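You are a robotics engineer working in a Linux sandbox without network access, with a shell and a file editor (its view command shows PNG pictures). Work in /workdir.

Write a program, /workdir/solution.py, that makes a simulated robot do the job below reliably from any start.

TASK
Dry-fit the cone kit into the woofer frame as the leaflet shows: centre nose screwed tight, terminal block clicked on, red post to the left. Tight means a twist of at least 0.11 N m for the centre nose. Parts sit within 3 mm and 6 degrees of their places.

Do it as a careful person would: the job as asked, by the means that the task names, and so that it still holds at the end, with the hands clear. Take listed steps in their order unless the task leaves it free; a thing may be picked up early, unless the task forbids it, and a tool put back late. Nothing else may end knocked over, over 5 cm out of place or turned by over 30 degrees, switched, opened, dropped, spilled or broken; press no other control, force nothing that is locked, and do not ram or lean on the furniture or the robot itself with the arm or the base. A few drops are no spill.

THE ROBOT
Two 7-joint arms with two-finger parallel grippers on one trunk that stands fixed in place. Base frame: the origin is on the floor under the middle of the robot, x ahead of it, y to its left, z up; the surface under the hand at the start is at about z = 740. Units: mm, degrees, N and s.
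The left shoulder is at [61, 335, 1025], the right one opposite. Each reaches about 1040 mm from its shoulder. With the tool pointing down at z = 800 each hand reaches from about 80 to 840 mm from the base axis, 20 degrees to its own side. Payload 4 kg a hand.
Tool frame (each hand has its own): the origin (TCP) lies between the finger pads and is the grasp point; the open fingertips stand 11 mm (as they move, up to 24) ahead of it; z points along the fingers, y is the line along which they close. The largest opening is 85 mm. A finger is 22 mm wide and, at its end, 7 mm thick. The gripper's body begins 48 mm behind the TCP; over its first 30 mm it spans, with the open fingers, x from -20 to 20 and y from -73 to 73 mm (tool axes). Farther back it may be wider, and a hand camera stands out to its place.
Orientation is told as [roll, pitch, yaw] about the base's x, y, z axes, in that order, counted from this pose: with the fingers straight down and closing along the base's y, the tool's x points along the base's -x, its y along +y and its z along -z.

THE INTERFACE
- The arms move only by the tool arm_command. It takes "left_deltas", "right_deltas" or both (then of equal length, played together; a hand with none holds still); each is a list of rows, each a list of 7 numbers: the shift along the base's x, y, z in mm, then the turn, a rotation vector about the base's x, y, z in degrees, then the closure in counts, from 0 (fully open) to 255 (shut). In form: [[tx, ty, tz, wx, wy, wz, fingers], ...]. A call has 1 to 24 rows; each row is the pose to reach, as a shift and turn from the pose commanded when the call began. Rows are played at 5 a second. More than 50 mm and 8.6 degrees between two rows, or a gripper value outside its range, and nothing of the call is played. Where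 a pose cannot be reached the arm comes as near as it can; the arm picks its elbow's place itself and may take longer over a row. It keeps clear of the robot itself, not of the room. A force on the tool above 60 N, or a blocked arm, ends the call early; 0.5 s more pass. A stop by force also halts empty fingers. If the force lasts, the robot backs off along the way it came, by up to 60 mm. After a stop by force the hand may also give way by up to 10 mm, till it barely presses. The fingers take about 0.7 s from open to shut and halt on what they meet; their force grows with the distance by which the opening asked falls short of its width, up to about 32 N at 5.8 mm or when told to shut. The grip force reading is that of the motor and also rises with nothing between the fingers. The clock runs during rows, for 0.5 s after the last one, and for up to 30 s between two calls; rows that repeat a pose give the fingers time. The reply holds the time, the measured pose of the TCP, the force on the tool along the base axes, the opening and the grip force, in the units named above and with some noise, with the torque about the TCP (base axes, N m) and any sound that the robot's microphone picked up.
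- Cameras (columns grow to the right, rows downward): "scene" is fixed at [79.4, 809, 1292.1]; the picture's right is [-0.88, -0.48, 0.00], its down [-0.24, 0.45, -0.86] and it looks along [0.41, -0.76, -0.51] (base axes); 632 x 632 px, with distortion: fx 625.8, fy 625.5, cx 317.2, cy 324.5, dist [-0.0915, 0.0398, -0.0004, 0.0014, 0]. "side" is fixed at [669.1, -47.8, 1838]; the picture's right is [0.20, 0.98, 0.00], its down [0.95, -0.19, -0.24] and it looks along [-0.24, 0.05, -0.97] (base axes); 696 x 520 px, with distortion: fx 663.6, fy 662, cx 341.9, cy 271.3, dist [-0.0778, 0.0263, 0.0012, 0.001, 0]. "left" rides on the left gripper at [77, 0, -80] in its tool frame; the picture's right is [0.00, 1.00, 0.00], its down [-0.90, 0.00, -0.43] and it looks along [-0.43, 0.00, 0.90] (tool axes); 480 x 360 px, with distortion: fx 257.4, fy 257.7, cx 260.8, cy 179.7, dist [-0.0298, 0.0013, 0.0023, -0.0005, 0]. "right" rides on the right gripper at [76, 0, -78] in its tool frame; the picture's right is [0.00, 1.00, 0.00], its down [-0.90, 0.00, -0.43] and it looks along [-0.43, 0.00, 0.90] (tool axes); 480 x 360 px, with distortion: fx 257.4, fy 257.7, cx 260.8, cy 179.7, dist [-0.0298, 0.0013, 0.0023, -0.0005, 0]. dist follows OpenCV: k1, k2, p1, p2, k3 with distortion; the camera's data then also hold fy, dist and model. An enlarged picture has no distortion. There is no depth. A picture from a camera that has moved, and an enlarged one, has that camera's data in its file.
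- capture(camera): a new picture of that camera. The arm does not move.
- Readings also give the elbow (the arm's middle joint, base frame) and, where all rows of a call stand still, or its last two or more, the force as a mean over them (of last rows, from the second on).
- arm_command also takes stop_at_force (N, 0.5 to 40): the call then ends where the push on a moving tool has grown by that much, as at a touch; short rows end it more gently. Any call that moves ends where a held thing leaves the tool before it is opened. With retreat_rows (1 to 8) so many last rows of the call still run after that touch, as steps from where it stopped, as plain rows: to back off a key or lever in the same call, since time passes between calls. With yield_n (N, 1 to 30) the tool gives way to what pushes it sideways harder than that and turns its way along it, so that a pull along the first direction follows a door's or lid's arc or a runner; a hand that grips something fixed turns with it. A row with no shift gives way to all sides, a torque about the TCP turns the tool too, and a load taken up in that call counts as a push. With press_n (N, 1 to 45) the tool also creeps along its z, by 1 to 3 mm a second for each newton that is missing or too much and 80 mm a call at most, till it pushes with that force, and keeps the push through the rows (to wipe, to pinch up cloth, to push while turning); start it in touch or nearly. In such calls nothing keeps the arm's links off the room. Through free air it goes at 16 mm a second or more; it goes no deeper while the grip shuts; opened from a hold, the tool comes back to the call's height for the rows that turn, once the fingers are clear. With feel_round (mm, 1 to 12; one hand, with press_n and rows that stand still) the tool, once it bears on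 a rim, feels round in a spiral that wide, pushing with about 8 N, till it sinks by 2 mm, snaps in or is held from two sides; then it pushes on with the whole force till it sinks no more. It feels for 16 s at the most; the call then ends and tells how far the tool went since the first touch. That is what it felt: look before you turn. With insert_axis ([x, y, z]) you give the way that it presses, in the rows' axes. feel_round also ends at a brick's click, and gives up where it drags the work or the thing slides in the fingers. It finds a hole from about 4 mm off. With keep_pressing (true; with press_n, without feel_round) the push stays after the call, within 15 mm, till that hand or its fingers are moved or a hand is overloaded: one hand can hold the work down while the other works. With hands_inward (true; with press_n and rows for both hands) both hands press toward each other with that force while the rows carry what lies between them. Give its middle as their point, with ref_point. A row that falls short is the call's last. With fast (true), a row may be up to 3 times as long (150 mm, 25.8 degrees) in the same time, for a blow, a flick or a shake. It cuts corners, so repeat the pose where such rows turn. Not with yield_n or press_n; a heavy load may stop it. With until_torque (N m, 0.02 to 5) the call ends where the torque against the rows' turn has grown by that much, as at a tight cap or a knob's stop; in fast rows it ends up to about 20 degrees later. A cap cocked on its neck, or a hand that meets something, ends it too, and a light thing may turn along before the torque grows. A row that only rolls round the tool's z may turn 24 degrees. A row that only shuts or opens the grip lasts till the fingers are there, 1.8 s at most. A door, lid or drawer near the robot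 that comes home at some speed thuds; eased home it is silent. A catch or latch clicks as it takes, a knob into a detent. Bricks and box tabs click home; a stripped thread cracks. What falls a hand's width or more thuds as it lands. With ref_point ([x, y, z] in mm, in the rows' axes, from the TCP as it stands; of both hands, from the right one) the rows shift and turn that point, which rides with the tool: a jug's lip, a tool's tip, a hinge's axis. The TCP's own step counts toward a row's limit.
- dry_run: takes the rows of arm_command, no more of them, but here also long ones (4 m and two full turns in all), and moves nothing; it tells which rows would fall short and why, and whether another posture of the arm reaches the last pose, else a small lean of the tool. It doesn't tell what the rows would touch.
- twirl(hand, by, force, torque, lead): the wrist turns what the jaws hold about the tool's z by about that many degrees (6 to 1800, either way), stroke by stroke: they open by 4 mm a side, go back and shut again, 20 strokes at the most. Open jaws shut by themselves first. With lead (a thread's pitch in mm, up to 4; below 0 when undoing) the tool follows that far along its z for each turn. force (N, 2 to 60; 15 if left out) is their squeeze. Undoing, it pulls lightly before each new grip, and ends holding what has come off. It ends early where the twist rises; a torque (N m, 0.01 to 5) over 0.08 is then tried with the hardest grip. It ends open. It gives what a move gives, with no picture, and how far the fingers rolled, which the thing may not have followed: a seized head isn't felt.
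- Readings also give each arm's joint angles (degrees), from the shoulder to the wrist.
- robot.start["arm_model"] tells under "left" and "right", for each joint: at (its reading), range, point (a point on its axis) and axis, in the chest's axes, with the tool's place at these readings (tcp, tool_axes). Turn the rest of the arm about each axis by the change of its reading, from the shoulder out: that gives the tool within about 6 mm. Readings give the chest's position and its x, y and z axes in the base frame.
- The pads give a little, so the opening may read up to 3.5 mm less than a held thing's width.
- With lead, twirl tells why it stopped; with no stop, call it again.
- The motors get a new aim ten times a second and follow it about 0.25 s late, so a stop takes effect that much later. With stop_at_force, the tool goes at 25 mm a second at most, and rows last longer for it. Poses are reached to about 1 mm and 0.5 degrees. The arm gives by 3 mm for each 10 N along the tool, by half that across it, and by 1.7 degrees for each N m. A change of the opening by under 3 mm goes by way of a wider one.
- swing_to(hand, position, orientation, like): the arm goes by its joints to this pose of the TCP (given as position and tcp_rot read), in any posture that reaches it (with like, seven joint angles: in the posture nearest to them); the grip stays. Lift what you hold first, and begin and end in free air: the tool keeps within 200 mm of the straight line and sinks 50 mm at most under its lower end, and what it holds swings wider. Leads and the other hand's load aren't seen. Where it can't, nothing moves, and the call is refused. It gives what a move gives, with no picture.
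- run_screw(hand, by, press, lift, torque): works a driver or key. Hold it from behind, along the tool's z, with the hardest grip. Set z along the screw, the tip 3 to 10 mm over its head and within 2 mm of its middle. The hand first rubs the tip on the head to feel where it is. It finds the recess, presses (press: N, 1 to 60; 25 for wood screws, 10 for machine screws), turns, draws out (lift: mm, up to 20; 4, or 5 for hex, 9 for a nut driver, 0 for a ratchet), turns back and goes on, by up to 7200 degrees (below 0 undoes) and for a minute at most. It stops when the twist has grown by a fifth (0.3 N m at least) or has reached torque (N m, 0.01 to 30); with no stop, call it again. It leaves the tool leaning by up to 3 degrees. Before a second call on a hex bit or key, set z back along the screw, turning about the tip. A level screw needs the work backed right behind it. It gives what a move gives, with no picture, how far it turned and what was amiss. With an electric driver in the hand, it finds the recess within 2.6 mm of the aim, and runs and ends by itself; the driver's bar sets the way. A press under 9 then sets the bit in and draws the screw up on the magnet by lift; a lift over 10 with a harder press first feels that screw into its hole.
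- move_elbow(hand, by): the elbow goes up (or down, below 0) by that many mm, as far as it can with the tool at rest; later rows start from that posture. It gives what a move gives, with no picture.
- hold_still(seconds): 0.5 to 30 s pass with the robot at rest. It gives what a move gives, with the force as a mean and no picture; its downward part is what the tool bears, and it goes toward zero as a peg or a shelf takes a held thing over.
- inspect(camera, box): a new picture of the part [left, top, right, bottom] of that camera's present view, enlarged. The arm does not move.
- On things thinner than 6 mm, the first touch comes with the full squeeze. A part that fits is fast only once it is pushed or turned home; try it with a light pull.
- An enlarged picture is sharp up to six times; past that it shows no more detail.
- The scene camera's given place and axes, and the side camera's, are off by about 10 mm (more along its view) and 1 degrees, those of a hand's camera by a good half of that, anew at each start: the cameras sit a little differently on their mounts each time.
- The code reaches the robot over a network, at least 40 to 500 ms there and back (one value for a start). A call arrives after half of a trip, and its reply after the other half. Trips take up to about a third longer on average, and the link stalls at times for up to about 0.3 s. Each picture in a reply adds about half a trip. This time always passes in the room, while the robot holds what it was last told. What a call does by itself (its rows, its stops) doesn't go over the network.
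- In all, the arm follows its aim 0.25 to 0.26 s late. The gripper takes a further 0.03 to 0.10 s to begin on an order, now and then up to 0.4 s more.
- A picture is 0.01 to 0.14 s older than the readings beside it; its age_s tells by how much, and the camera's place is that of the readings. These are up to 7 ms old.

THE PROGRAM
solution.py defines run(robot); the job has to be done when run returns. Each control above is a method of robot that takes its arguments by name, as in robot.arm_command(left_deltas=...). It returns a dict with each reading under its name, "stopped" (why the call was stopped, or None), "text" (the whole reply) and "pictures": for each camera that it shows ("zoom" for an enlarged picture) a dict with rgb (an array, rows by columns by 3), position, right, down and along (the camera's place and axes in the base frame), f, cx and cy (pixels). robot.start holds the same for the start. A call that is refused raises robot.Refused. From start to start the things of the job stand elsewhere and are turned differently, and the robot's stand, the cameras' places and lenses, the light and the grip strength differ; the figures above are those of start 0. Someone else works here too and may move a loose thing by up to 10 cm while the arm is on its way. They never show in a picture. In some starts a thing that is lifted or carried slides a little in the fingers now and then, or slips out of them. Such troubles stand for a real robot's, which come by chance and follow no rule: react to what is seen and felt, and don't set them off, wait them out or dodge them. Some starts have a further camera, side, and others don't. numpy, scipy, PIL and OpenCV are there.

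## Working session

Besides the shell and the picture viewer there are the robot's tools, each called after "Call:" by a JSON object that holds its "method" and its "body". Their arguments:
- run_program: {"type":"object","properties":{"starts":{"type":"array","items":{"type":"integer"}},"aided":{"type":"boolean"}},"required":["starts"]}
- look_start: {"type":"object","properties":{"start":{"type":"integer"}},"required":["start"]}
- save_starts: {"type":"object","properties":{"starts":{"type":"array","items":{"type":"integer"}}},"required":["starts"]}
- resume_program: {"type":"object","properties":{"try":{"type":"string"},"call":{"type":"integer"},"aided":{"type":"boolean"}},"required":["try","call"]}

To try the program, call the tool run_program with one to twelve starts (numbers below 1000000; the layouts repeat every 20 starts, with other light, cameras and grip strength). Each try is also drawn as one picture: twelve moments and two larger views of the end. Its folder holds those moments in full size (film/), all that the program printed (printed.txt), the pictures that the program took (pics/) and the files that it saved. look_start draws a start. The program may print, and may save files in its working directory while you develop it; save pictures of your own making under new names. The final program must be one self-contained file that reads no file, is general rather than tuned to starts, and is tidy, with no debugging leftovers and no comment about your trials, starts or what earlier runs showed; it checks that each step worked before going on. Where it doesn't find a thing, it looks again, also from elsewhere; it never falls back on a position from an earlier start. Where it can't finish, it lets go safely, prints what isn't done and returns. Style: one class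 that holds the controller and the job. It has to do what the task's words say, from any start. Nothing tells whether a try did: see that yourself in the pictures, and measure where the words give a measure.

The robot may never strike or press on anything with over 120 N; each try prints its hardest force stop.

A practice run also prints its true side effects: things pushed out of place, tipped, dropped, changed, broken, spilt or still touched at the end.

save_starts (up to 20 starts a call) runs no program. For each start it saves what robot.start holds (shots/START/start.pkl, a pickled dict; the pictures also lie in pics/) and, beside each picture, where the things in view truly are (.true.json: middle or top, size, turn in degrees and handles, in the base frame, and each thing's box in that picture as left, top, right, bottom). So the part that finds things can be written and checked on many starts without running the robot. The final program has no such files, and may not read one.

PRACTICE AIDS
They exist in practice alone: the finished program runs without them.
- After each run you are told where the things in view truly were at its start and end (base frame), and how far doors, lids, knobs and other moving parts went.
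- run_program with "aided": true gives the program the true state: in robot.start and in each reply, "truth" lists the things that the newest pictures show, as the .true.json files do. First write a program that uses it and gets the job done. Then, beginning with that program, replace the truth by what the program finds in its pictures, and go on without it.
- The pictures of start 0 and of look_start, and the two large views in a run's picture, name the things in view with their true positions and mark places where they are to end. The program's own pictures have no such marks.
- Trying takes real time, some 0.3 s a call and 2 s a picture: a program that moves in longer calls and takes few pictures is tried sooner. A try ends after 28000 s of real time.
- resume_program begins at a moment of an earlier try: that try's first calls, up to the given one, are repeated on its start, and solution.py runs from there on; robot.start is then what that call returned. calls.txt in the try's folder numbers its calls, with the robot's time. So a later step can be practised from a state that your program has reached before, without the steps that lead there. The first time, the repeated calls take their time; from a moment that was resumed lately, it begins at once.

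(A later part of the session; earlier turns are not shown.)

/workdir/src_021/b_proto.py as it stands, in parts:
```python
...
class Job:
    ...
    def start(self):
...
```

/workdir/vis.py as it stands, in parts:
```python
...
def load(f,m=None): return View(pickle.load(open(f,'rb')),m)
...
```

```bash
cd /workdir && cut -c1-215 runs/022_start42/printed.txt | sed -n 1,135p
```

```text
   ELBOW right 7.3 [ 264.4 -419.8 1382. ] 35 [233.0, -364.4, 1405.6] [-0.1  0.   0.  -0.  -0.  -0. ] None
   ELBOW left 14.8 [ 230.9  461.  1386.7] 40 [192.6, 380.7, 1417.7] [-0.3 -0.1  0.4 -0.1  0.   0. ] None
   OFF left 17.7 [ 1.1 48.9 -0.6 -0.1 -0.2 -0.3] [175.4, -46.2, 93.7, 60.6, 49.4, 107.4, 29.0]
   ELBOW left 19.1 [ 357.9  342.6 1319.9] 78 [355.1, 337.1, 1324.4] [ 0.7 -0.1 -0.3 -0.1 -0.2 -0.2] None
   ELBOW left 23.6 [ 283.3  499.2 1336. ] 98 [168.0, 368.9, 1432.2] [ 0.7 -0.7  0.8 -0.1  0.  -0.1] None
MOUNT right [0.88, -0.1, -4.22, -0.37, -0.13, -0.15] FRAME [579.25, 60.58, 740.0] -0.02 0.264 [0.93, 0.82, 0.97, 0.85, 0.91]
   ELBOW left 66.1 [ 311.7  345.1 1362.5] 33 [305.3, 336.3, 1366.7] [ 0.7 -0.6  0.2 -0.  -0.1  0.1] None
   ELBOW left 70.4 [ 466.1  351.6 1129.3] 97 [466.1, 351.6, 1129.3] [ 1.3  0.6  0.1  0.3  0.1 -0.4] None
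   ELBOW left 77.3 [ 399.9  385.1 1266.9] 84 [359.7, 340.6, 1319.3] [ 0.  -0.4  0.5 -0.1  0.1  0.1] None
   OFF left 79.2 [  3.2  98.8  28.4 -41.    7.3   0.2] [175.1, -66.5, 89.9, 57.1, 67.9, 104.4, -43.9]
MOUNT left [-1.12, 4.09, -19.61, -0.11, -0.44, 0.13] FRAME [580.28, 58.78, 740.0] 0.14 0.202 [0.88, 0.87, 0.96, 0.92, 0.87]
LOOSE 82.4 [('voice ', 403, 171, 1.0), ('treble', 548, -130, 1.0), ('gasket', 407, 18, 1.0), ('gasket', 409, -335, 1.0), ('gasket', 673, -330, 1.0), ('gasket', 472, -183, 1.0), ('termin', 677, -112, 1.0), ('woofer',
   ELBOW left 96.1 [ 454.4  374.7 1157.4] 182 [405.3, 346.2, 1268.5] [ 0.7  0.4  0.8  0.1 -0.2  0.1] None
voice coil left t 100.1 at [403. 171. 833. 120.   0.   0.] grip [  0.   0.  58. 120.   0.   0.] room 49 look q0.81 [-0.7  0.8] #18
   squeeze 3.0 26.2 4.8   ELBOW left 108.5 [ 299.3  432.3 1356.9] 66 [221.7, 330.6, 1412.4] [-0.2 -0.6  1.2  0.2  0.  -0. ] None
   OFF left 112.9 [-5.3  4.2 -0.   0.2  0.1 -0.1] [175.0, -71.3, 92.0, 72.1, 71.7, 93.8, -7.3]
   squeeze 7.5 26.2 16.7   hand 26.2 q0.96 [-0.1  0.7] 0.0 [] #19
   frame q0.94 [-0.1 -0.1] 0.1 yaw 120 #20
   probe [0. 0.] [0.7, 1.2, 0.5, 63.9] 26.2 
   lower [-0.2, 0.2, 0.0, 11.8] 25.5 
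   check voice  q0.96 [ 0.  -0.3] 0.0 True frame q0.90 [0.1 0. ] 0.2 #21
   => (True, True) 134.6 [] [-420.  139.]
   ELBOW left 136.5 [ 443.4  352.  1203.1] 145 [425.1, 348.3, 1233.2] [-0.8 -0.3  0.5  0.2  0.  -0. ] None
spider ring left t 143.1 at [421. 267. 787.  90.   0.   0.] grip [ 0.  0. 28. 90.  0.  0.] room 75 look q0.89 [-0.9  0.6] #22
   squeeze 3.0 32.6 7.0   ELBOW left 151.3 [ 330.9  559.  1249.3] 166 [233.0, 391.5, 1401.3] [1.2 0.7 0.2 0.  0.  0. ] None
   squeeze 7.5 32.6 17.4   hand 32.6 q0.68 [0.2 0.3] 0.0 [] #23
   frame q0.93 [-0.4  0.1] 0.1 yaw 90 #24
   probe [0. 0.] [-0.3, -0.1, -0.1, 64.2] 32.6 
   lower [0.1, 0.4, -0.2, 36.3] 32.6 
   check spider q0.64 [ 0.7 -0.1] -0.0 True frame q0.92 [0.4 0.2] 0.1 #25
   => (True, True) 176.6 [] [-420.  139.]
   ELBOW left 178.6 [ 441.5  349.3 1199.5] 144 [424.8, 348.3, 1229.2] [0.7 0.7 0.7 0.2 0.  0.2] None
woofer cone left t 184.1 at [613. 300. 805.  90.   0.   0.] grip [ 0.  0. 34. 90.  0.  0.] room 73 look q0.89 [-0.8 -0.1] #26
   squeeze 3.0 32.9 5.5   ELBOW left 193.0 [ 391.7  524.8 1193.4] 149 [342.8, 353.7, 1337.0] [ 0.8  0.1 -0.2 -0.1 -0.1 -0.1] None
   OFF left 197.6 [ 1.8  5.9 -0.7  0.4  0.1 -0.1] [174.9, -71.1, 97.5, 72.5, 69.9, 88.8, 23.6]
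   squeeze 7.5 32.9 17.6   hand 32.9 q0.95 [-0.4 -0.1] -0.0 [] #27
   frame q1.00 [-0.2 -0.1] 0.2 yaw 90 #28
   probe [0. 0.] [0.9, 0.7, 0.2, 69.8] 32.9 
   probe [-0.2 -0.2] [0.0, 0.0, 0.2, 64.5] 32.9 
   OFF left 212.8 [-0.   0.1  9.5  0.2  0.2 -0.1] [175.3, -76.2, 92.2, 73.5, 76.3, 91.8, 20.9]
   lower [-0.5, -0.3, 0.2, 48.4] 32.9 
   check woofer q1.00 [-0.5 -0.1] 0.0 True frame q0.91 [ 0.3 -0.1] 0.2 #29
   => (True, True) 221.4 [] [-420.  139.]
   ELBOW left 223.4 [ 439.3  352.7 1209.7] 138 [423.6, 346.0, 1241.2] [ 0.   0.3 -0.3 -0.3  0.  -0.2] None
   OFF left 228.3 [ 31.9 202.7  99.4   0.5   0.   -0.2] [174.3, -66.0, 99.8, 71.4, 64.3, 88.9, 26.1]
treble cone left t 228.3 at [580.  73. 893.  90.   0.  -0.] grip [ 0.  0. 30. 90.  0.  0.] room 43 look q0.00 [0. 0.] #30
   => MISSED 229.4 [] [-420.  139.]
   ELBOW left 230.8 [ 441.6  356.6 1202.3] 128 [426.4, 348.5, 1233.1] [ 0.1 -0.1  0.5  0.4  0.  -0.3] None
   OFF left 232.0 [ 30.8 191.7 -92.7  75.3   0.5  -0.1] [175.3, -71.0, 90.1, 69.9, 71.9, 95.8, 27.7]
   search treble cone [ 548. -130.  740.] [] #31
   OFF left 235.0 [ -2.7  -3.1 -35.8  22.6   0.5  -0.4] [175.3, -62.9, 94.9, 65.7, 63.0, 96.2, 68.1]
   search treble cone [580.  72. 893.] [] #32
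   perched q0.24 [-5.1  0.4 72.8] 27.3 #33
   ELBOW left 240.5 [ 419.2  351.  1243.4] 105 [416.5, 344.0, 1249.4] [ 0.5  0.   0.1  0.   0.3 -0.2] None
   ELBOW left 242.5 [ 431.3  346.6 1225.3] 121 [426.7, 345.8, 1229.5] [ 16.   98.7 -14.8 -77.    0.4  -0.3] None
   OFF left 243.4 [  32.2  202.1  -30.2 -155.9    0.6   -0.3] [175.4, -61.8, 96.0, 65.0, 62.0, 96.0, 24.6]
   search treble cone [ 548. -130.  740.] [] #34
   OFF left 249.3 [ -1.6   3.2 -17.1 -87.6   1.1   0.1] [175.1, -61.7, 93.5, 65.0, 63.7, 98.2, -61.5]
   search treble cone [580.  72. 893.] [(array([ 551., -132.]), 0, 0, 1.0)] #35
   ELBOW left 251.4 [ 429.   348.5 1230.3] 123 [425.2, 345.6, 1232.6] [-1.  -0.5  0.5 -0.2  0.8  0.1] None
   OFF left 256.4 [ 27.8 206.4 117.5   0.1   1.1   0.1] [173.8, -65.2, 97.2, 71.6, 65.2, 90.8, -64.3]
treble cone left t 256.4 at [578.  74. 911. 180.   0.   0.] grip [   0.    0.   30. -180.    0.    0.] room 48 look q1.00 [-0.3 -0.4] #36
   ELBOW left 258.1 [ 438.1  359.6 1206.7] 132 [416.2, 346.1, 1249.2] [ 0.3  0.1 -0.1  0.2  0.8  0.1] None
   ELBOW left 260.3 [ 447.8  347.3 1182.4] 147 [451.5, 350.8, 1184.0] [12.7 90.1 54.3  0.2  1.   0.1] None
   OFF left 262.8 [ 26.8 192.4 115.4   0.7   1.1   0.1] [175.3, -68.9, 95.6, 72.3, 69.2, 90.7, -67.4]
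   blocked [577.   59.6 885.2 180.7   1.1   0.1] [ 550.2 -132.8  769.8] None
   => MISSED 263.6 [] [-420.  139.]
   ELBOW left 264.8 [ 451.5  349.1 1183.6] 145 [444.1, 347.0, 1195.0] [0.5 0.2 0.7 0.4 0.8 0.1] None
   ELBOW left 270.0 [ 366.5  534.8 1223.6] 189 [235.0, 365.4, 1405.8] [0.3 0.9 0.5 0.4 0.9 0.3] None
   search treble cone [ 551. -132.  740.] [(array([ 549., -131.]), 0, 0, 1.0)] #37
treble cone right t 283.4 at [ 548. -130.  793.  -30.   -0.    0.] grip [  0.   0.  30. -30.   0.   0.] room 45 look q1.00 [0.4 0.5] #38
   squeeze 3.0 51.5 7.7   squeeze 7.5 51.5 21.6   hand 51.5 q0.98 [0.4 0.9] 0.0 [] #39
   frame q0.88 [0.2 0.6] -0.2 yaw -30 #40
   probe [0. 0.] [0.3, 0.4, 0.1, 65.6] 51.5 
   lower [0.2, 0.6, 0.1, 65.2] 51.5 
   check treble q1.00 [ 0.4 -0.1] 0.0 True frame q0.92 [ 0.3 -0.4] 0.0 #41
   => (True, True) 308.7 [] [-420.  139.]
centre nose right t 314.5 at [ 730. -135.  817.  -75.    0.    0.] grip [  0.   0.  39. -75.   0.   0.] room 15 look q0.83 [ 0.4 -0.7] #42
   squeeze 3.0 22.6 6.8   squeeze 7.5 22.6 21.3   hand 22.6 q1.00 [0.5 0. ] -0.0 [] #43
   frame q0.89 [-0.   0.1] -0.1 yaw -75 #44
   probe [0. 0.] [0.5, 0.5, 0.1, 78.8] 22.6 
   lower [0.5, 0.4, 0.1, 78.8] 22.6 
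   twirl 381.7 720.0 [ 580.2   60.3  854.9 -255.8    0.4    0.5] 76.5 None
   twirl 439.2 720.0 [ 580.    60.2  853.1 -255.8   -0.5    0.2] 74.7 None
   twirl 503.8 683.0 [ 579.5   60.1  851.6 -191.5   -0.1    0.1] 73.2 the twist at the wrist rose to the torque asked for
   tighten -0.8 [-0.02, 0.02, 0.02] 22.9 73.0 stopped in row 3 (right hand): the torque grew by the amount asked; th 
   check centre q0.78 [-0.2  0.2] 0.0 True frame q0.90 [-0.2  0. ] 0.1 #45
   => (True, True) 515.6 [] [-420.  139.]
gasket arc right t 526.5 at [ 409. -335.  786. -265.    0.    0.] grip [  0.   0.  29. -90.   0.   0.] room 89 look q0.00 [0. 0.] #46
   => MISSED 528.8 [] [-420.  139.]
   search gasket arc [ 409. -335.  740.] [(array([407.,  18.]), 173, 0, 1.0), (array([ 673., -330.]), -78, 0, 1.0), (array([ 472., -183.]), 14, 0, 1.0), (array([ 378., -285.]), -175, 0, 1.0)] #47
gasket arc right t 547.2 at [ 673. -330.  786. -168.   -0.    0.] grip [  0.   0.  29. -90.   0.   0.] room 155 look q0.94 [-0.4  0. ] #48
   squeeze 3.0 13.0 7.4   squeeze 7.5 13.0 20.1   hand 13.0 q1.00 [-0.2  0.2] -1.0 [] #49
   frame q0.65 [-0.1  0. ] 0.0 yaw -180 #50
   probe [0. 0.] [-0.3, -0.1, 0.0, 75.2] 13.0 
   lip [1.3, -0.3, 0.1, 76.3] [-0.1, 2.0, -0.6] True
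   check gasket q0.97 [ 0.7 -0.2] -0.1 True frame q0.95 [ 0.1 -0.4] -0.0 #51
   => (True, True) 574.8 [] [-420.  139.]
   ELBOW left 585.2 [ 109.1  522.2 1396.2] 47 [110.7, 409.0, 1436.5] [0.4 0.8 0.  0.4 0.6 0.2] None
   OFF left 595.5 [-23.7 213.5  43.6  -4.1   1.2   0.1] [175.4, -75.1, 89.2, 97.4, 75.3, 87.7, -12.6]
gasket arc left t 595.5 at [448.  31. 830. 100.   0.   0.] grip [ 0.  0. 29. 90.  0.  0.] room 62 look q0.00 [0. 0.] #52
   => MISSED 596.5 [] [-420.  139.]
   ELBOW left 597.8 [ 459.2  348.1 1154.8] 201 [451.5, 348.0, 1173.0] [ -1.1  -0.2 -66.8   0.    0.9  -0. ] None
   OFF left 599.1 [ -24.5  212.7 -159.8   96.4    1.3    0. ] [175.3, -71.0, 93.8, 97.4, 71.7, 82.7, -10.3]
   search gasket arc [ 472. -183.  740.] [(array([407.,  18.]), 173, 0, 1.0), (array([ 378., -285.]), -175, 0, 1.0)] #53
   OFF left 603.8 [  1.4   1.7 -24.1  19.7   1.1  -0.2] [175.3, -58.1, 88.7, 85.5, 57.4, 92.8, 61.7]
   search gasket arc [447.  30. 832.] [(array([407.,  18.]), 173, 0, 1.0), (array([ 378., -285.]), -175, 0, 1.0)] #54
   ELBOW left 605.5 [ 413.8  345.7 1253. ] 142 [397.1, 344.6, 1274.4] [ 1.3  1.2  0.1  0.1  0.8 -0.2] None
   perched q0.62 [-1.4 62.7 81.6] 17.7 #55
   ELBOW left 610.9 [ 411.3  346.3 1259.4] 88 [411.3, 346.3, 1259.4] [1.5 1.2 0.2 0.1 0.6 0.2] None
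   ELBOW left 613.1 [ 434.6  348.5 1210.4] 134 [427.5, 349.2, 1227.2] [ 52.8 122.9 -14.3 -71.3   0.8  -0.3] None
   OFF left 614.0 [ 107.1  251.   -29.8 -146.3    0.9   -0.3] [175.5, -62.1, 95.3, 65.2, 62.5, 96.0, 22.4]
   search gasket arc [ 472. -183.  740.] [(array([407.,  18.]), 173, 0, 1.0), (array([ 378., -285.]), -175, 0, 1.0)] #56
   ELBOW left 615.4 [ 432.4  348.9 1226.6] 124 [432.4, 348.9, 1226.6] [ 0.   0.1  0.1 -0.   0.7 -0.2] None
   ELBOW left 619.6 [ 398.7  342.9 1276.9] 103 [398.7, 342.9, 1276.9] [-1.2  1.3  0.7 -0.   1.  -0.2] None
   OFF left 621.3 [ 44.7  14.9 -10.3 -54.3   0.8   0.1] [175.3, -56.9, 91.9, 78.6, 57.9, 94.6, -96.8]
   search gasket arc [447.  30. 832.] [(array([407.,  18.]), 173, 0, 1.0), (array([ 378., -285.]), -175, 0, 1.0)] #57
   ELBOW left 623.5 [ 399.6  348.2 1273.6] 119 [397.9, 346.2, 1272.5] [1.1 0.8 0.8 0.5 1.  0.5] None
   ELBOW left 635.3 [ 279.8  518.3 1328.2] 98 [196.0, 389.6, 1416.9] [-0.8  0.1  0.7 -0.3  0.5  0.1] None
   OFF left 638.2 [-0.8 45.8  0.1  0.3  0.7 -0.1] [175.2, -44.5, 97.0, 61.0, 46.0, 105.1, 30.1]
   ELBOW left 639.5 [ 347.4  344.  1330.7] 69 [347.4, 344.0, 1330.7] [-0.7  0.1  0.4  0.2  0.5 -0.2] None
   ELBOW left 643.8 [ 268.6  499.1 1343.9] 90 [171.1, 381.9, 1428.0] [-0.3  1.1 -0.3  0.2  0.5  0. ] None
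   search all gasket arc [(array([407.,  18.]), 0, 1.0), (array([ 377., -286.]), 0, 1.0), (array([ 472., -183.]), 0, 1.0)] #65
   ELBOW left 670.9 [ 392.4  343.3 1282.8] 128 [373.5, 341.5, 1303.4] [ 4.5 84.3 20.8 -0.4  0.7  0. ] None
   OFF left 673.8 [ 15.  311.5 145.2  -1.7   1.1  -0.1] [175.5, -55.1, 92.1, 98.2, 55.8, 82.4, -4.7]
gasket arc left t 673.8 at [392.  26. 931.  95.   0.  -0.] grip [  0.   0.  29. -90.   0.   0.] room 67 look q0.00 [0. 0.] #66
   => MISSED 674.8 [] [-420.  139.]
   ELBOW left 676.1 [ 399.7  345.3 1271.4] 134 [394.9, 344.8, 1280.2] [ 0.   0.2  0.2 -1.3  0.9 -0.1] None
   OFF left 677.4 [ 16.  310.9 -60.1 -17.2  -2.3  -0.1] [175.4, -53.4, 94.0, 98.6, 54.6, 80.3, -4.0]
   search gasket arc [ 377. -286.  740.] [(array([407.,  18.]), 173, 0, 1.0), (array([ 472., -183.]), 14, 0, 1.0)] #67
   OFF left 679.4 [ -0.    1.3 -44.4  62.3   1.2  -0.5] [175.0, -50.4, 95.3, 96.9, 51.0, 80.2, 19.0]
   search gasket arc [392.  26. 931.] [(array([407.,  18.]), 173, 0, 1.0), (array([ 472., -183.]), 14, 0, 1.0)] #68
   ELBOW left 680.9 [ 377.4  348.  1299. ] 110 [379.8, 343.9, 1296.1] [-0.1  0.8 -0.1  0.1  0.9 -0.4] None
   perched q0.68 [-3.1 62.3 82.5] 17.4 #69
   ELBOW left 686.0 [ 414.2  347.6 1252. ] 95 [414.2, 347.6, 1252.0] [ 0.7  0.2  0.8  0.1  0.7 -0.2] None
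```

Call:
{"method": "save_starts", "body": {"starts": [42,48,49,50,51,52,53,54,55,56,57,58,59,60,61,62,63,64,65,66]}}

```text
shots/42: start.pkl, pics/000_scene.true.json, pics/000_right.true.json, pics/000_left.true.json, pics/000_side.true.json
shots/48: start.pkl, pics/000_scene.true.json, pics/000_right.true.json, pics/000_left.true.json, pics/000_side.true.json
shots/49: start.pkl, pics/000_scene.true.json, pics/000_right.true.json, pics/000_left.true.json, pics/000_side.true.json
shots/50: start.pkl, pics/000_scene.true.json, pics/000_right.true.json, pics/000_left.true.json, pics/000_side.true.json
shots/51: start.pkl, pics/000_scene.true.json, pics/000_right.true.json, pics/000_left.true.json, pics/000_side.true.json
shots/52: start.pkl, pics/000_scene.true.json, pics/000_right.true.json, pics/000_left.true.json, pics/000_side.true.json
shots/53: start.pkl, pics/000_scene.true.json, pics/000_right.true.json, pics/000_left.true.json, pics/000_side.true.json
shots/54: start.pkl, pics/000_scene.true.json, pics/000_right.true.json, pics/000_left.true.json, pics/000_side.true.json
shots/55: start.pkl, pics/000_scene.true.json, pics/000_right.true.json, pics/000_left.true.json, pics/000_side.true.json
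shots/56: start.pkl, pics/000_scene.true.json, pics/000_right.true.json, pics/000_left.true.json, pics/000_side.true.json
shots/57: start.pkl, pics/000_scene.true.json, pics/000_right.true.json, pics/000_left.true.json, pics/000_side.true.json
shots/58: start.pkl, pics/000_scene.true.json, pics/000_right.true.json, pics/000_left.true.json, pics/000_side.true.json
shots/59: start.pkl, pics/000_scene.true.json, pics/000_right.true.json, pics/000_left.true.json, pics/000_side.true.json
shots/60: start.pkl, pics/000_scene.true.json, pics/000_right.true.json, pics/000_left.true.json, pics/000_side.true.json
shots/61: start.pkl, pics/000_scene.true.json, pics/000_right.true.json, pics/000_left.true.json, pics/000_side.true.json
shots/62: start.pkl, pics/000_scene.true.json, pics/000_right.true.json, pics/000_left.true.json, pics/000_side.true.json
shots/63: start.pkl, pics/000_scene.true.json, pics/000_right.true.json, pics/000_left.true.json, pics/000_side.true.json
shots/64: start.pkl, pics/000_scene.true.json, pics/000_right.true.json, pics/000_left.true.json, pics/000_side.true.json
shots/65: start.pkl, pics/000_scene.true.json, pics/000_right.true.json, pics/000_left.true.json, pics/000_side.true.json
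shots/66: start.pkl, pics/000_scene.true.json, pics/000_right.true.json, pics/000_left.true.json, pics/000_side.true.json
```

```bash
cd /workdir && python - <<'EOF'
import pickle,glob,numpy as np
np.set_printoptions(suppress=True,linewidth=200)
for f in sorted(glob.glob('shots/*/start.pkl'),key=lambda f:int(f.split('/')[1])):
    s=pickle.load(open(f,'rb'))
    print(f.split('/')[1].rjust(3), np.round(s['left_position']).astype(int), np.round(s['left_joint angles']).astype(int), '|', np.round(s['right_position']).astype(int), np.round(s['right_joint angles']).astype(int))
print(s['arm_model']['left']['range'], s['arm_model']['right']['range'])
EOF
```

```text
  0 [ 448  104 1037] [  6  24 -36  83  14  78 137] | [ 404 -221 1096] [-38  19 -75  89  19  86 142]
  1 [ 373   46 1052] [ 23  18 -26  86   8  78 130] | [ 404 -219 1087] [-37  20 -74  90  19  85 141]
  2 [513 179 998] [-11  33 -49  82  25  76 140] | [ 488 -239 1064] [-28  31 -68  81  29  87 142]
  3 [ 499  216 1037] [ -7  24 -32  82  13  78 154] | [ 413 -203 1084] [-32  23 -75  88  22  86 137]
  4 [ 433  156 1074] [ -9  20 -48  84  15  83 140] | [ 481 -253 1024] [-26  27 -55  88  22  77 148]
  5 [ 496  223 1045] [-25  35 -69  81  32  86 138] | [ 430 -162 1096] [ -9  18 -46  81  13  86 143]
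  6 [ 416  196 1102] [ -2  11 -28  85   5  85 154] | [ 413 -203 1107] [-27  17 -63  85  15  87 144]
  7 [ 521  156 1016] [  1  30 -34  77  17  78 146] | [ 410 -208 1091] [-33  21 -73  88  20  86 140]
  8 [ 490  385 1071] [  35   25   65   83  -23   86 -150] | [ 452  -81 1037] [ 21  23 -17  80   7  78 142]
  9 [ 511  184 1027] [-11  31 -48  79  23  80 143] | [ 489 -238 1031] [-26  31 -63  85  28  81 142]
 10 [ 518  164 1001] [ -4  32 -41  80  21  76 143] | [ 414 -200 1092] [-30  22 -72  87  20  86 138]
 11 [ 548  367 1025] [  24   30   48   78  -22   81 -157] | [ 528 -126 1015] [  6  32 -30  73  16  79 144]
 12 [ 434  151 1051] [  8  17 -23  87   7  77 148] | [ 479 -257 1049] [-34  33 -74  85  32  86 140]
 13 [ 492  231 1035] [ -7  22 -29  84  11  77 157] | [ 474 -265 1047] [-36  34 -77  86  33  86 139]
 14 [ 486  242 1057] [-12  21 -35  82  12  80 157] | [ 516 -170 1038] [ -5  30 -42  75  20  82 145]
 15 [ 453   80 1040] [ 19  24 -21  79   8  78 140] | [ 504 -373 1044] [  30   25   54   85  -20   81 -155]
 16 [489 238 997] [-29  37 -70  89  35  79 135] | [ 413 -203 1106] [-26  16 -61  85  14  87 145]
 17 [ 376   15 1045] [ 42  20  -4  83   1  78 134] | [ 539 -410 1001] [  29   39   70   82  -36   84 -139]
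 18 [ 489  338 1080] [  40   23   61   82  -20   86 -159] | [ 448 -105 1084] [ 14  21 -24  76   8  85 143]
 19 [ 527  134 1016] [  6  32 -30  74  15  79 145] | [ 481 -254 1044] [-33  33 -72  85  32  84 140]
 42 [ 472  271 1063] [138 -46  81  88  45  98 127] | [ 500 -215 1025] [-22  33 -62  83  29  81 139]
 48 [ 487  380 1067] [  36   24   65   84  -22   85 -151] | [ 453  -77 1039] [ 20  24 -19  79   8  78 141]
 49 [ 432  156 1100] [  0  16 -34  80   9  86 146] | [ 418 -192 1088] [-22  18 -59  86  15  84 143]
 50 [ 444  119 1074] [  9  20 -28  79   9  83 143] | [ 477 -260 1014] [-34  34 -71  90  32  79 140]
 51 [ 462  285 1091] [ -7  14 -18  83   4  84 170] | [ 445 -116 1049] [  3  23 -39  83  14  80 138]
 52 [ 532  111 1020] [  7  34 -32  70  18  81 142] | [ 451 -304 1106] [-46  32 -86  82  32  95 143]
 53 [ 507  197 1019] [-15  32 -54  81  26  79 141] | [ 482 -252 1009] [-34  39 -77  90  38  82 134]
 54 [ 416  196 1097] [-17  14 -49  86  11  85 148] | [ 484 -248 1019] [-33  39 -78  88  38  84 134]
 55 [ 438  141 1101] [ -1  19 -41  78  12  87 142] | [ 442 -316 1057] [-50  36 -90  91  36  89 139]
 56 [ 499  214 1016] [-10  26 -38  84  16  75 151] | [ 432 -157 1070] [ -4  18 -40  85  11  81 144]
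 57 [ 543   12 1102] [ 31  40  -8  38   5 102 145] | [ 494 -386 1042] [  29   24   55   86  -19   80 -153]
 58 [ 539  402 1035] [  12   26   33   78  -14   80 -159] | [ 450  -96 1065] [ 15  22 -24  78   9  82 141]
 59 [ 442  126 1070] [ 10  19 -26  81   8  82 144] | [ 486 -242 1064] [-28  31 -67  81  28  86 143]
 60 [ 449   97 1055] [ 16  22 -23  79   8  80 142] | [ 477 -260 1013] [-34  34 -71  90  32  79 140]
 61 [ 440  134 1101] [  8  18 -28  77   8  87 145] | [ 517 -277 1028] [-32  38 -70  81  36  85 142]
 62 [ 508  191 1035] [ -9  28 -42  79  19  80 147] | [ 503 -206  999] [-18  34 -57  85  28  77 140]
 63 [ 525  141 1017] [  0  33 -38  74  20  80 142] | [ 498 -217 1009] [-21  33 -59  85  29  78 140]
 64 [ 433  155 1094] [-15  23 -60  81  20  88 136] | [ 473 -268 1060] [-37  34 -78  85  33  88 140]
 65 [ 478  258 1049] [140 -46  83  88  46  96 126] | [ 421 -185 1098] [-15  16 -49  84  12  85 146]
 66 [ 488  240 1045] [-15  23 -40  84  14  79 155] | [ 512 -182 1010] [-10  32 -48  81  24  78 142]
[[-175.0, 175.0], [-126.0, 126.0], [-175.0, 175.0], [2.0, 145.0], [-175.0, 175.0], [-117.0, 117.0], [-175.0, 175.0]] [[-175.0, 175.0], [-126.0, 126.0], [-175.0, 175.0], [2.0, 145.0], [-175.0, 175.0], [-117.0, 117.0], [-175.0, 175.0]]
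```

```bash
cd /workdir && grep -n "terminal block" runs/022_start40/printed.txt | head -2 | cut -c1-50; sed -n '/^terminal block/,$p' runs/022_start40/printed.txt | cut -c1-250 | head -24; for s in 41 43 44 45 46 47; do echo == $s; grep "MISSED\|MOVED\|STOP\|False)\|(False\|OFF\|tighten\|way" runs/022_start$s/printed.txt | cut -c1-200; done
```

```text
77:terminal block right t 627.1 at [ 642. -325.  7
80:   search terminal block [ 642. -325.  740.] []
terminal block right t 627.1 at [ 642. -325.  795. -148.    0.   -0.] grip [   0.    0.   28. -180.    0.    0.] room 162 look q0.98 [-0.6 -0.1] #54
   squeeze 3.0 32.0 10.2   STOP right 636.2 [ 512.8 -132.3  903.7 -164.3    0.1   -0.2] 28.9 stopped in row 9 (right hand): the held thing left the tool; the commanded pose is now the measured one thud
   => MISSED 638.5 [] [-372.  147.]
   search terminal block [ 642. -325.  740.] [] #55
   search terminal block [ 513. -132.  904.] [(array([ 462., -190.]), 160, 5, 0.6)] #56
terminal block right t 657.0 at [ 462. -190.  795.  -20.    0.   -0.] grip [   0.    0.   26. -180.    0.    0.] room 114 look q0.88 [0.2 1.1] #57
   squeeze 3.0 32.2 9.4   set down [ 505. -196.  740.] -60.0 [array([   1.,    0.,   25., -180.,   -0.,    0.]), array([   9.,   -0.,   25., -180.,  -22.,    0.]), array([ -10.,   -0.,   21., -180.,   55.,   -0.])] 661.6
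   down 685.5 [-0.  -0.9  0.1 -0.1 -0.1 -0. ] [37.3, 46.2, 32.8, 103.4, -36.6, 41.6, -44.2] 32.2 stopped in row 8 (right hand): the force on the tool changed
   squeeze 3.0 31.9 9.7   ELBOW right 699.5 [ 188.1   -8.2 1257.7] 69 [259.8, -108.5, 1321.7] [-0.   0.9  1.  -0.1 -0.1  0.2] None
   down 704.5 [ 0.5  0.2  1.6 -0.2  0.2 -0.3] [69.3, 64.6, 31.8, 99.2, 32.3, 46.3, -136.9] 31.9 stopped in row 11 (right hand): the force on the tool change
   UNFLIP right 707.8 [71.2, 48.0, 35.0, 100.7, 33.9, 56.9, -126.6]
   UNFLIPPED 723.4 [-15.8, 15.1, -48.6, 85.6, 11.4, 84.3, 147.1] None
   => MOVED 723.4 [] [-372.  147.]
   search terminal block [ 500. -186.  762.] [(array([ 504., -195.]), -57, 1, 0.73)] #58
terminal block right t 737.1 at [ 503. -195.  791.  -57.    0.    0.] grip [ 0.  0. 26.  0.  0.  0.] room 93 look q0.90 [0.6 0.7] #59
   squeeze 3.0 31.7 9.3   set down [ 505. -220.  740.] 120.0 [array([ 0.,  0., 26.,  0.,  0.,  0.]), array([19.,  0., 22.,  0., 55.,  0.]), array([-10.,   0.,  33.,   0., -22.,   0.])] 741.6
   down 764.8 [ 0.  -0.3 -0.2  0.2  0.1  0. ] [22.8, 42.5, 13.6, 104.3, -15.8, 35.0, -59.4] 31.7 stopped in row 8 (right hand): the force on the tool changed
   squeeze 3.0 31.7 9.5   ELBOW right 776.3 [ 120.5   59.8 1160.5] 105 [241.5, -28.1, 1258.4] [ 0.7 -0.5  0.3 -0.1 -0.1 -0.2] None
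   down 784.8 [ 0.4  0.4  0.6  0.2  0.3 -0.1] [-18.1, 52.6, -30.7, 92.9, 6.0, 49.0, -68.0] 31.7 stopped in row 11 (right hand): the force on the tool change
   UNFLIP right 787.9 [-20.4, 41.1, -34.8, 87.4, 1.8, 65.4, -69.7]
   UNFLIPPED 802.4 [-16.6, 15.1, -49.5, 85.8, 11.6, 84.1, 147.2] None
   => MOVED 802.4 [] [-443.  147.]
   search terminal block [ 510. -228.  774.] [(array([ 505., -222.]), 120, 0, 1.0)] #60
terminal block right t 816.5 at [ 505. -222.  796.  -60.    0.    0.] grip [   0.    0.   28. -180.    0.    0.] room 117 look q0.97 [0.5 0.4] #61
== 41
   tighten -0.7 [0.07, -0.01, 0.0] 22.9 71.9 stopped in row 3 (right hand): the torque grew by the amount asked; th 
== 43
   tighten -0.6 [0.0, 0.01, -0.16] 22.8 71.4 stopped in row 3 (right hand): the torque grew by the amount asked; th 
== 44
   STOP right 272.0 [311.9 151.6 884.4 -90.2  -0.1   0. ] 20.0 stopped in row 1 (right hand): the held thing left the tool; the commanded pose is now the measured one None
   => MOVED 276.8 [] [-380.  150.]
   => MOVED 358.5 [] [-380.  150.]
   squeeze 3.0 22.8 11.1   STOP left 374.0 [387.  225.8 885.3  30.1   0.    0.2] 18.6 stopped in row 5 (left hand): the held thing left the tool; the commanded pose is now the measured one None
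   => MISSED 376.0 [] [-380.  150.]
   => MOVED 448.3 [] [-380.  150.]
   tighten -8.9 [0.11, 0.04, 0.14] 22.3 72.3  
   OFF left 682.2 [-1.1  1.5 -4.5 -0.2  0.3  0. ] [22.2, 29.4, -25.8, 87.9, 13.4, 65.6, 39.4]
== 45
   STOP left 221.0 [430.1  10.4 842.6  90.9   0.   -0.2] 24.5 stopped in row 6 (left hand): the held thing left the tool; the commanded pose is now the measured one None
   => (False, True) 226.3 [] [-362.  142.]
   tighten -2.7 [-0.02, -0.02, -0.06] 22.8 72.4 stopped in row 8 (right hand): the torque grew by the amount asked; th 
   => MOVED 727.5 [] [-362.  142.]
== 46
   => MISSED 313.8 [] [-452.  150.]
   tighten -0.7 [-0.02, 0.03, 0.03] 22.9 72.2 stopped in row 4 (right hand): the torque grew by the amount asked; th 
== 47
   tighten -1.0 [0.01, -0.04, 0.0] 22.8 72.7 stopped in row 3 (right hand): the torque grew by the amount asked; th 
```

```bash
cd /workdir && cat src/r1.py src/res0.py; for s in 43 44 45; do echo == $s; grep -n -A9 twirl runs/022_start$s/calls.txt | tail -12; grep "twirl\|tighten" runs/022_start$s/printed.txt | cut -c1-150; done
```

```text
def run(robot):
    j = Job(robot)
    for hand in SIDE:
        print(hand, j.aim[hand].round(0))
        j.move(hand,[500,SIDE[hand]*330,1110],SIDE[hand]*90,rest=2); j.say(hand)
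    for hand in SIDE:
        for y in (330,100):
            j.move(hand,[500,SIDE[hand]*y,1110],rest=2); j.say(hand)
            for box in ([10,0,290,250],[220,0,480,250]):
                p=robot.inspect(camera=hand,box=box)['pictures']['zoom']; print(p['rgb'].shape,p['f'],p['cx'],p['cy'])
        j.move(hand,[500,SIDE[hand]*330,1110])
    print(robot.start['arm_model']['right'])
THINGS=[{'name': 'voice coil', 'centre': [595.0, -3.0, 769.0], 'yaw': 69.0}, {'name': 'spider ring', 'centre': [417.0, 442.0, 746.0], 'yaw': -2.0}, {'name': 'woofer cone', 'centre': [387.0, 259.0, 755.0], 'yaw': -1.0}, {'name': 'treble cone', 'centre': [548.0, -85.0, 750.0], 'yaw': 114.0}, {'name': 'gasket arc', 'centre': [414.0, -143.0, 745.0], 'yaw': -142.0}, {'name': 'gasket arc', 'centre': [470.0, -402.0, 745.0], 'yaw': 118.0}, {'name': 'gasket arc', 'centre': [543.0, -230.0, 745.0], 'yaw': 81.0}, {'name': 'gasket arc', 'centre': [359.0, -275.0, 745.0], 'yaw': 64.0}, {'name': 'centre nose', 'centre': [660.0, -270.0, 760.0], 'yaw': 178.0}, {'name': 'terminal block', 'centre': [642.0, -324.0, 750.0], 'yaw': -57.0}, {'name': 'woofer frame', 'centre': [466.0, 60.0, 782.0], 'yaw': -90.0}, {'name': 'leaflet', 'centre': [799.0, 97.0, 873.0], 'yaw': -95.0}]
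def resumed(robot):
    j = Job(robot)
    j.resume({'right':[4.54, 2.214, -15.078, 0.139, 0.181, 0.144],'left':[-0.721, 6.154, -2.139, 0.109, 0.089, -0.825]},{'right':([479.3, 59.04, 738.9],-0.03),'left':([480.46, 61.15, 739.52],-0.04)},{'left':[1.176, 1.186, 1.143],'right':[1.575, 1.509, 1.362]})
    return j
== 43
173:173 437.9 s twirl
174-174 438.9 s arm_command
175:175 450.8 s twirl
176-176 453.4 s arm_command
177-177 454.6 s arm_command
178-178 455.9 s arm_command
179-179 457.2 s arm_command
180-180 458.2 s arm_command
181-181 459.0 s arm_command
182-182 460.5 s arm_command
183-183 462.5 s arm_command
184-184 462.6 s inspect
   twirl 322.2 720.0 [ 529.7   10.3  857.9 -268.9   -0.8   -0.2] 78.5 None
   twirl 380.1 720.0 [ 529.6   10.1  854.1 -269.    -0.6   -0.1] 74.7 None
   twirl 437.9 720.0 [ 529.9    8.9  853.2 -269.3    0.7    0.8] 73.8 None
   twirl 450.8 22.0 [ 529.7   10.5  851.4 -295.2   -0.1   -0.3] 72.0 the twist at the wrist rose to the torque asked for
   tighten -0.6 [0.0, 0.01, -0.16] 22.8 71.4 stopped in row 3 (right hand): the torque grew by the amount asked; th 
== 44
254:254 650.1 s twirl
255-255 651.2 s arm_command
256:256 662.9 s twirl
257-257 664.5 s arm_command
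258-258 665.6 s arm_command
259-259 667.0 s arm_command
260-260 674.9 s arm_command
261-261 676.4 s arm_command
262-262 677.3 s arm_command
263-263 678.8 s arm_command
264-264 682.2 s arm_command
265-265 682.4 s inspect
   twirl 533.1 720.0 [429.6   9.8 855.7  29.2   0.4  -0.3] 77.3 None
   twirl 592.0 720.0 [430.   10.6 853.5  29.2  -0.2  -0.9] 75.1 None
   twirl 650.1 720.0 [429.6   9.6 851.1  29.3   0.7   0.1] 72.7 None
   twirl 662.9 11.0 [429.6  10.1 852.7  12.2  -0.2  -0.1] 74.3 the twist at the wrist rose to the torque asked for
   tighten -8.9 [0.11, 0.04, 0.14] 22.3 72.3  
== 45
172:172 468.8 s twirl
173-173 470.0 s arm_command
174:174 481.7 s twirl
175-175 484.5 s arm_command
176-176 485.9 s arm_command
177-177 487.6 s arm_command
178-178 490.7 s arm_command
179-179 492.1 s arm_command
180-180 493.1 s arm_command
181-181 494.8 s arm_command
182-182 497.2 s arm_command
183-183 497.5 s inspect
   twirl 351.8 720.0 [ 430.4    9.8  855.9 -270.6    0.4    0.6] 77.4 None
   twirl 410.3 720.0 [ 430.1    9.9  853.7 -270.4    0.1   -0.3] 75.2 None
   twirl 468.8 720.0 [ 430.4    9.4  852.7 -270.5    0.5    0.2] 74.2 None
   twirl 481.7 11.0 [ 430.4    9.7  851.  -291.    -0.1   -0.2] 72.5 the twist at the wrist rose to the torque asked for
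   tighten -2.7 [-0.02, -0.02, -0.06] 22.8 72.4 stopped in row 8 (right hand): the torque grew by the amount asked; th 
```

```bash
cd /workdir && cat > solution.py <<'EOF'
import numpy as np
def run(robot):
    s = robot.start
    print(s['text'][-700:])
    def show(tag, r): print(tag, r['t'], r['right_tcp_rot'], r['right_position'], 'M', r['right_moment'], 'F', r['right_contact_force'], r['right_width'], r.get('heard'), (r['stopped'] or '')[:50])
    show('start', s)
    for i in range(4):
        show('still', robot.arm_command(right_deltas=[[0,0,0,0,0,0,255]]*4))
    for i in range(16):
        show('step', robot.arm_command(right_deltas=[[0,0,0,0,0,-0.4,255]]*4))
    r = robot.hold_still(seconds=1); show('hold', r); print(r['text'])
EOF
```

```text
(no output)
```

Call:
{"method": "resume_program", "body": {"try": "022_start43", "call": 179}}

```text
start 43: the program ran to its end; ended at 494 s after 21 calls; force stops 0; side effects: wf plug is still touched; picture: runs/024_start43/film.png
truly, at the start (base frame, mm): voice coil middle [343.0, 94.0, 769.0], turned -148.0 degrees; spider ring middle [571.0, 370.0, 746.0], turned -31.0 degrees; woofer cone middle [487.0, 207.0, 755.0], turned -17.0 degrees; treble cone middle [528.0, -120.0, 750.0], turned -11.0 degrees; gasket arc middle [414.0, -196.0, 745.0], turned 140.0 degrees; gasket arc middle [378.0, -293.0, 745.0], turned 178.0 degrees; gasket arc middle [667.0, -111.0, 745.0], turned -122.0 degrees; gasket arc middle [622.0, -339.0, 745.0], turned -56.0 degrees; centre nose middle [595.0, -238.0, 760.0], turned -89.0 degrees; terminal block middle [780.0, -258.0, 750.0], turned -82.0 degrees; woofer frame middle [516.0, 10.0, 782.0], turned -90.0 degrees; leaflet middle [848.0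, 35.0, 873.0], turned -86.0 degrees
truly, at the end (base frame, mm): voice coil middle [528.0, 11.0, 781.0], turned -151.0 degrees; spider ring middle [528.0, 11.0, 782.0], turned -33.0 degrees; woofer cone middle [487.0, 207.0, 755.0], turned -17.0 degrees; treble cone middle [529.0, 11.0, 798.0], turned -9.0 degrees; gasket arc middle [414.0, -196.0, 745.0], turned 140.0 degrees; gasket arc middle [378.0, -293.0, 745.0], turned 178.0 degrees; gasket arc middle [667.0, -111.0, 745.0], turned -122.0 degrees; gasket arc middle [622.0, -339.0, 745.0], turned -56.0 degrees; centre nose middle [528.0, 11.0, 833.0], turned -146.0 degrees; terminal block middle [780.0, -258.0, 750.0], turned -82.0 degrees; woofer frame middle [515.0, 12.0, 782.0], turned -93.0 degrees; bezel ring middle [410.0, 570.0, 755.0], turned -90.0 degrees; leaflet middle [848.0, 35.0, 873.0], turned -86.0 degrees; round grille middle [510.0, 570.0, 744.0], turned -90.0 degrees; torn driver middle [610.0, 570.0, 754.0], turned -90.0 degrees; driver middle [490.0, 670.0, 754.0], turned -90.0 degrees
8, -0.4] 22.8 None 
step 471.1 [0.4, 0.8, 133.4] [528.3, 11.0, 846.8] M [0.02, -0.01, 0.17] F [0.2, -0.9, 0.3] 22.8 None 
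step 472.5 [0.4, 0.8, 133.1] [528.3, 11.0, 846.8] M [-0.05, 0.03, 0.19] F [0.1, 0.5, 0.5] 22.8 None 
step 473.9 [0.5, 0.7, 132.6] [528.5, 11.2, 846.8] M [0.03, -0.05, 0.12] F [-3.2, -0.6, 0.1] 22.8 None 
step 475.3 [0.4, 0.7, 132.3] [528.5, 11.2, 846.8] M [-0.01, -0.02, 0.14] F [0.2, 0.8, 0.0] 22.8 None 
step 476.7 [0.4, 0.7, 131.9] [528.5, 11.2, 846.8] M [0.0, 0.0, 0.16] F [-0.3, -0.2, 0.7] 22.8 None 
step 478.1 [0.4, 0.8, 131.3] [528.4, 11.0, 846.8] M [0.03, -0.03, 0.09] F [2.4, 1.2, -0.3] 22.8 None 
step 479.5 [0.4, 0.7, 131.0] [528.4, 11.0, 846.8] M [-0.01, 0.01, 0.13] F [0.4, 0.1, 0.5] 22.8 None 
step 480.9 [0.4, 0.7, 130.7] [528.4, 11.0, 846.8] M [0.01, -0.02, 0.19] F [-0.3, -0.2, -0.5] 22.8 None 
step 482.3 [0.4, 0.7, 130.3] [528.4, 10.9, 846.8] M [0.02, -0.02, 0.24] F [-1.6, -0.9, -0.1] 22.8 None 
step 483.6 [0.4, 0.8, 129.8] [528.3, 11.0, 846.8] M [-0.09, 0.04, 0.1] F [2.1, -2.2, -0.6] 22.8 None 
step 485.0 [0.4, 0.8, 129.5] [528.3, 11.0, 846.8] M [0.02, -0.02, 0.13] F [1.0, 0.4, -0.9] 22.8 None 
step 486.4 [0.5, 0.7, 129.1] [528.3, 11.1, 846.8] M [0.01, 0.01, 0.09] F [-2.6, -2.0, 0.8] 22.8 None 
step 487.8 [0.4, 0.7, 128.7] [528.3, 11.1, 846.8] M [0.03, 0.01, 0.12] F [0.1, 0.7, 1.4] 22.8 None 
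step 489.2 [0.4, 0.7, 128.3] [528.3, 11.1, 846.8] M [0.01, 0.05, 0.19] F [0.4, 0.3, 0.7] 22.8 None 
step 490.7 [0.4, 0.7, 127.9] [528.3, 11.1, 846.8] M [0.02, 0.0, 0.16] F [0.3, -1.0, -0.2] 22.8 None 
step 492.1 [0.4, 0.7, 127.4] [528.3, 11.1, 846.8] M [0.02, -0.03, 0.16] F [0.3, -0.6, -0.8] 22.8 None 
hold 493.7 [0.4, 0.7, 127.3] [528.4, 11.1, 846.8] M [0.02, -0.06, 0.12] F [1.2, -0.4, -0.9] 22.8 None 
t: 493.7
left_position: [400.5, 408.6, 1022.0]
left_tcp_rot: [-0.4, 0.1, 90.1]
left_contact_force: [0.2, -0.2, -0.9]
left_mean force: [-0.04, 0.06, -0.15]
left_moment: [0.01, 0.01, 0.01]
left_width: 85.1
left_grip_force: 0.1
left_joint angles: [-14.1, 7.3, -0.7, 103.3, -0.1, 69.0, 103.3]
left_elbow: [109.3, 349.1, 1439.3]
right_position: [528.4, 11.1, 846.8]
right_tcp_rot: [0.4, 0.7, 127.3]
right_contact_force: [1.2, -0.4, -0.9]
right_mean force: [0.13, -0.24, 0.01]
right_moment: [0.02, -0.06, 0.12]
right_width: 22.8
right_grip_force: 43.5
right_joint angles: [43.3, 47.3, 13.6, 72.8, -10.5, 61.5, -81.6]
right_elbow: [288.9, -119.6, 1307.7]
chest position: [0.2, -0.2, 1024.8]
chest axes: [[1.0, 0.0, 0.0], [0.0, 1.0, 0.0], [0.0, 0.0, 1.0]]
```

```bash
cd /workdir && grep -v "^left\|^right\|^chest" runs/024_start43/printed.txt | head -12 | cut -c1-260; grep -h "tighten" runs/01[5-9]*/printed.txt runs/02*/printed.txt | cut -c1-100
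```

```text
03]
stopped in row 11 (right hand): the torque grew by the amount asked; the commanded pose is now the measured one
start 464.2 [0.5, 0.8, 133.5] [528.3, 11.0, 846.8] M [0.04, -0.01, 0.02] F [0.7, 0.2, 0.4] 22.8 None stopped in row 11 (right hand): the torque grew by
still 465.5 [0.5, 0.8, 133.5] [528.3, 11.0, 846.8] M [0.03, 0.02, 0.01] F [-0.9, -0.4, 0.4] 22.8 None 
still 466.9 [0.5, 0.8, 133.5] [528.3, 11.0, 846.8] M [0.02, -0.03, 0.04] F [0.9, 0.1, 1.1] 22.8 None 
still 468.3 [0.5, 0.8, 133.6] [528.3, 11.0, 846.8] M [0.03, -0.01, 0.06] F [-0.4, -0.7, 0.6] 22.8 None 
still 469.7 [0.5, 0.8, 133.6] [528.3, 11.0, 846.8] M [0.0, 0.0, 0.07] F [0.0, 0.8, -0.4] 22.8 None 
step 471.1 [0.4, 0.8, 133.4] [528.3, 11.0, 846.8] M [0.02, -0.01, 0.17] F [0.2, -0.9, 0.3] 22.8 None 
step 472.5 [0.4, 0.8, 133.1] [528.3, 11.0, 846.8] M [-0.05, 0.03, 0.19] F [0.1, 0.5, 0.5] 22.8 None 
step 473.9 [0.5, 0.7, 132.6] [528.5, 11.2, 846.8] M [0.03, -0.05, 0.12] F [-3.2, -0.6, 0.1] 22.8 None 
step 475.3 [0.4, 0.7, 132.3] [528.5, 11.2, 846.8] M [-0.01, -0.02, 0.14] F [0.2, 0.8, 0.0] 22.8 None 
step 476.7 [0.4, 0.7, 131.9] [528.5, 11.2, 846.8] M [0.0, 0.0, 0.16] F [-0.3, -0.2, 0.7] 22.8 None 
   tighten -1.3 [0.01, -0.02, 0.0] [0.7, 1.3, 0.5] 22.8 75.1 True 
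   tighten -0.8 [-0.01, 0.0, -0.03] [-0.2, -1.0, 0.7] 22.9 76.3 True 
   tighten -2.1 [-0.02, 0.0, -0.04] [0.2, -0.9, 0.7] 22.5 76.1 True 
   tighten -2.0 [0.03, 0.0, 0.02] [-0.7, 0.7, 0.4] 21.8 77.4 True 
   tighten -2.1 [0.03, -0.01, -0.08] [-1.2, -0.2, 0.4] 22.3 76.4 True 
   tighten -0.4 [0.0, -0.02, -0.08] [0.7, 0.6, -0.6] 22.8 74.9 True 
   tighten -1.7 [-0.02, 0.02, -0.06] 22.5 71.6 stopped in row 5 (right hand): the torque grew by the
   tighten -2.0 [-0.01, 0.0, 0.02] 22.8 73.1 stopped in row 6 (right hand): the torque grew by the a
   tighten -1.6 [0.01, -0.01, -0.01] 22.7 72.4 stopped in row 4 (right hand): the torque grew by the
   tighten -10.0 [0.04, -0.05, 0.16] 22.3 72.0 None 
   tighten -10.0 [-0.07, 0.03, 0.19] 22.7 71.5 None 
   tighten -10.0 [0.02, 0.04, 0.15] 22.7 70.9 None 
   tighten -8.2 [-0.01, 0.0, 0.04] 22.9 73.8 stopped in row 19 (right hand): the torque grew by the 
   tighten -0.8 [-0.01, 0.01, 0.02] 22.8 71.9 stopped in row 3 (right hand): the torque grew by the 
   tighten -0.9 [-0.02, 0.02, -0.02] 22.2 71.9 stopped in row 4 (right hand): the torque grew by the
   tighten -0.4 [-0.01, 0.01, -0.07] 22.9 71.2 stopped in row 3 (right hand): the torque grew by the
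   tighten -1.5 [0.03, 0.02, 0.0] 22.9 72.8 stopped in row 4 (right hand): the torque grew by the am
   tighten -2.2 [0.0, 0.0, 0.03] 23.2 73.4 stopped in row 7 (right hand): the torque grew by the amo
   tighten -0.8 [0.04, 0.01, 0.03] 22.9 73.0 stopped in row 4 (right hand): the torque grew by the a
   tighten -0.8 [0.01, -0.02, -0.06] 22.3 71.8 stopped in row 3 (left hand): the torque grew by the 
   tighten -0.4 [-0.01, 0.0, -0.02] 22.5 71.5 stopped in row 3 (right hand): the torque grew by the 
   tighten -0.7 [-0.01, 0.0, -0.03] 22.9 71.9 stopped in row 3 (right hand): the torque grew by the 
   tighten -2.1 [0.06, 0.03, -0.09] 22.6 74.4 stopped in row 7 (right hand): the torque grew by the 
   tighten -1.5 [-0.01, 0.02, 0.01] 22.9 72.3 stopped in row 5 (right hand): the torque grew by the 
   tighten -8.9 [-0.01, 0.06, 0.15] 22.5 71.1  
   tighten -0.7 [0.02, 0.01, 0.03] 22.7 72.6 stopped in row 3 (right hand): the torque grew by the a
   tighten -1.0 [0.0, -0.03, -0.05] 22.1 73.7 stopped in row 3 (right hand): the torque grew by the 
   tighten -0.4 [-0.02, 0.02, -0.03] 22.7 72.4 stopped in row 3 (right hand): the torque grew by the
   tighten -0.9 [0.01, -0.01, -0.08] 22.6 73.1 stopped in row 4 (right hand): the torque grew by the
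   tighten -0.4 [0.02, -0.04, -0.14] 22.8 73.2 stopped in row 4 (right hand): the torque grew by the
   tighten -8.9 [0.0, 0.09, 0.15] 22.5 72.5  
   tighten -1.0 [-0.01, 0.01, 0.04] 22.7 72.1 stopped in row 3 (right hand): the torque grew by the 
   tighten -3.3 [0.01, -0.01, 0.01] 22.8 73.3 stopped in row 9 (right hand): the torque grew by the 
   tighten -0.7 [0.07, -0.01, 0.0] 22.9 71.9 stopped in row 3 (right hand): the torque grew by the a
   tighten -0.8 [-0.02, 0.02, 0.02] 22.9 73.0 stopped in row 3 (right hand): the torque grew by the 
   tighten -0.6 [0.0, 0.01, -0.16] 22.8 71.4 stopped in row 3 (right hand): the torque grew by the a
   tighten -8.9 [0.11, 0.04, 0.14] 22.3 72.3  
   tighten -2.7 [-0.02, -0.02, -0.06] 22.8 72.4 stopped in row 8 (right hand): the torque grew by th
   tighten -0.7 [-0.02, 0.03, 0.03] 22.9 72.2 stopped in row 4 (right hand): the torque grew by the 
   tighten -1.0 [0.01, -0.04, 0.0] 22.8 72.7 stopped in row 3 (right hand): the torque grew by the a
```

```bash
cd /workdir && cat > solution.py <<'EOF'
import numpy as np
def run(robot):
    np.set_printoptions(suppress=True, precision=1)
    rng = np.random.default_rng(1)
    r = robot.arm_command(right_deltas=[[10*k,10*k,-25*k,0,0,0,0] for k in range(1,8)]+[[70,70,-175,0,0,0,0]]*2)
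    p0 = np.array(r['right_position']); cmd = np.zeros(3); out = []
    for i in range(40):
        d = np.zeros(3)
        if i % 4 != 3: d[:2] = rng.normal(0, 1, 2) * (0.6 if i < 20 else 2)
        opt = {'stop_at_force': 2} if i % 8 >= 4 else {}
        r = robot.arm_command(right_deltas=[[*d,0,0,0,0]]*2, **opt)
        cmd += d
        out.append(f"{d[:2]} {'S' if opt else ' '} err {(np.array(r['right_position'])-p0-cmd)}")
    print('\n'.join(out))
EOF
```

```text
(no output)
```

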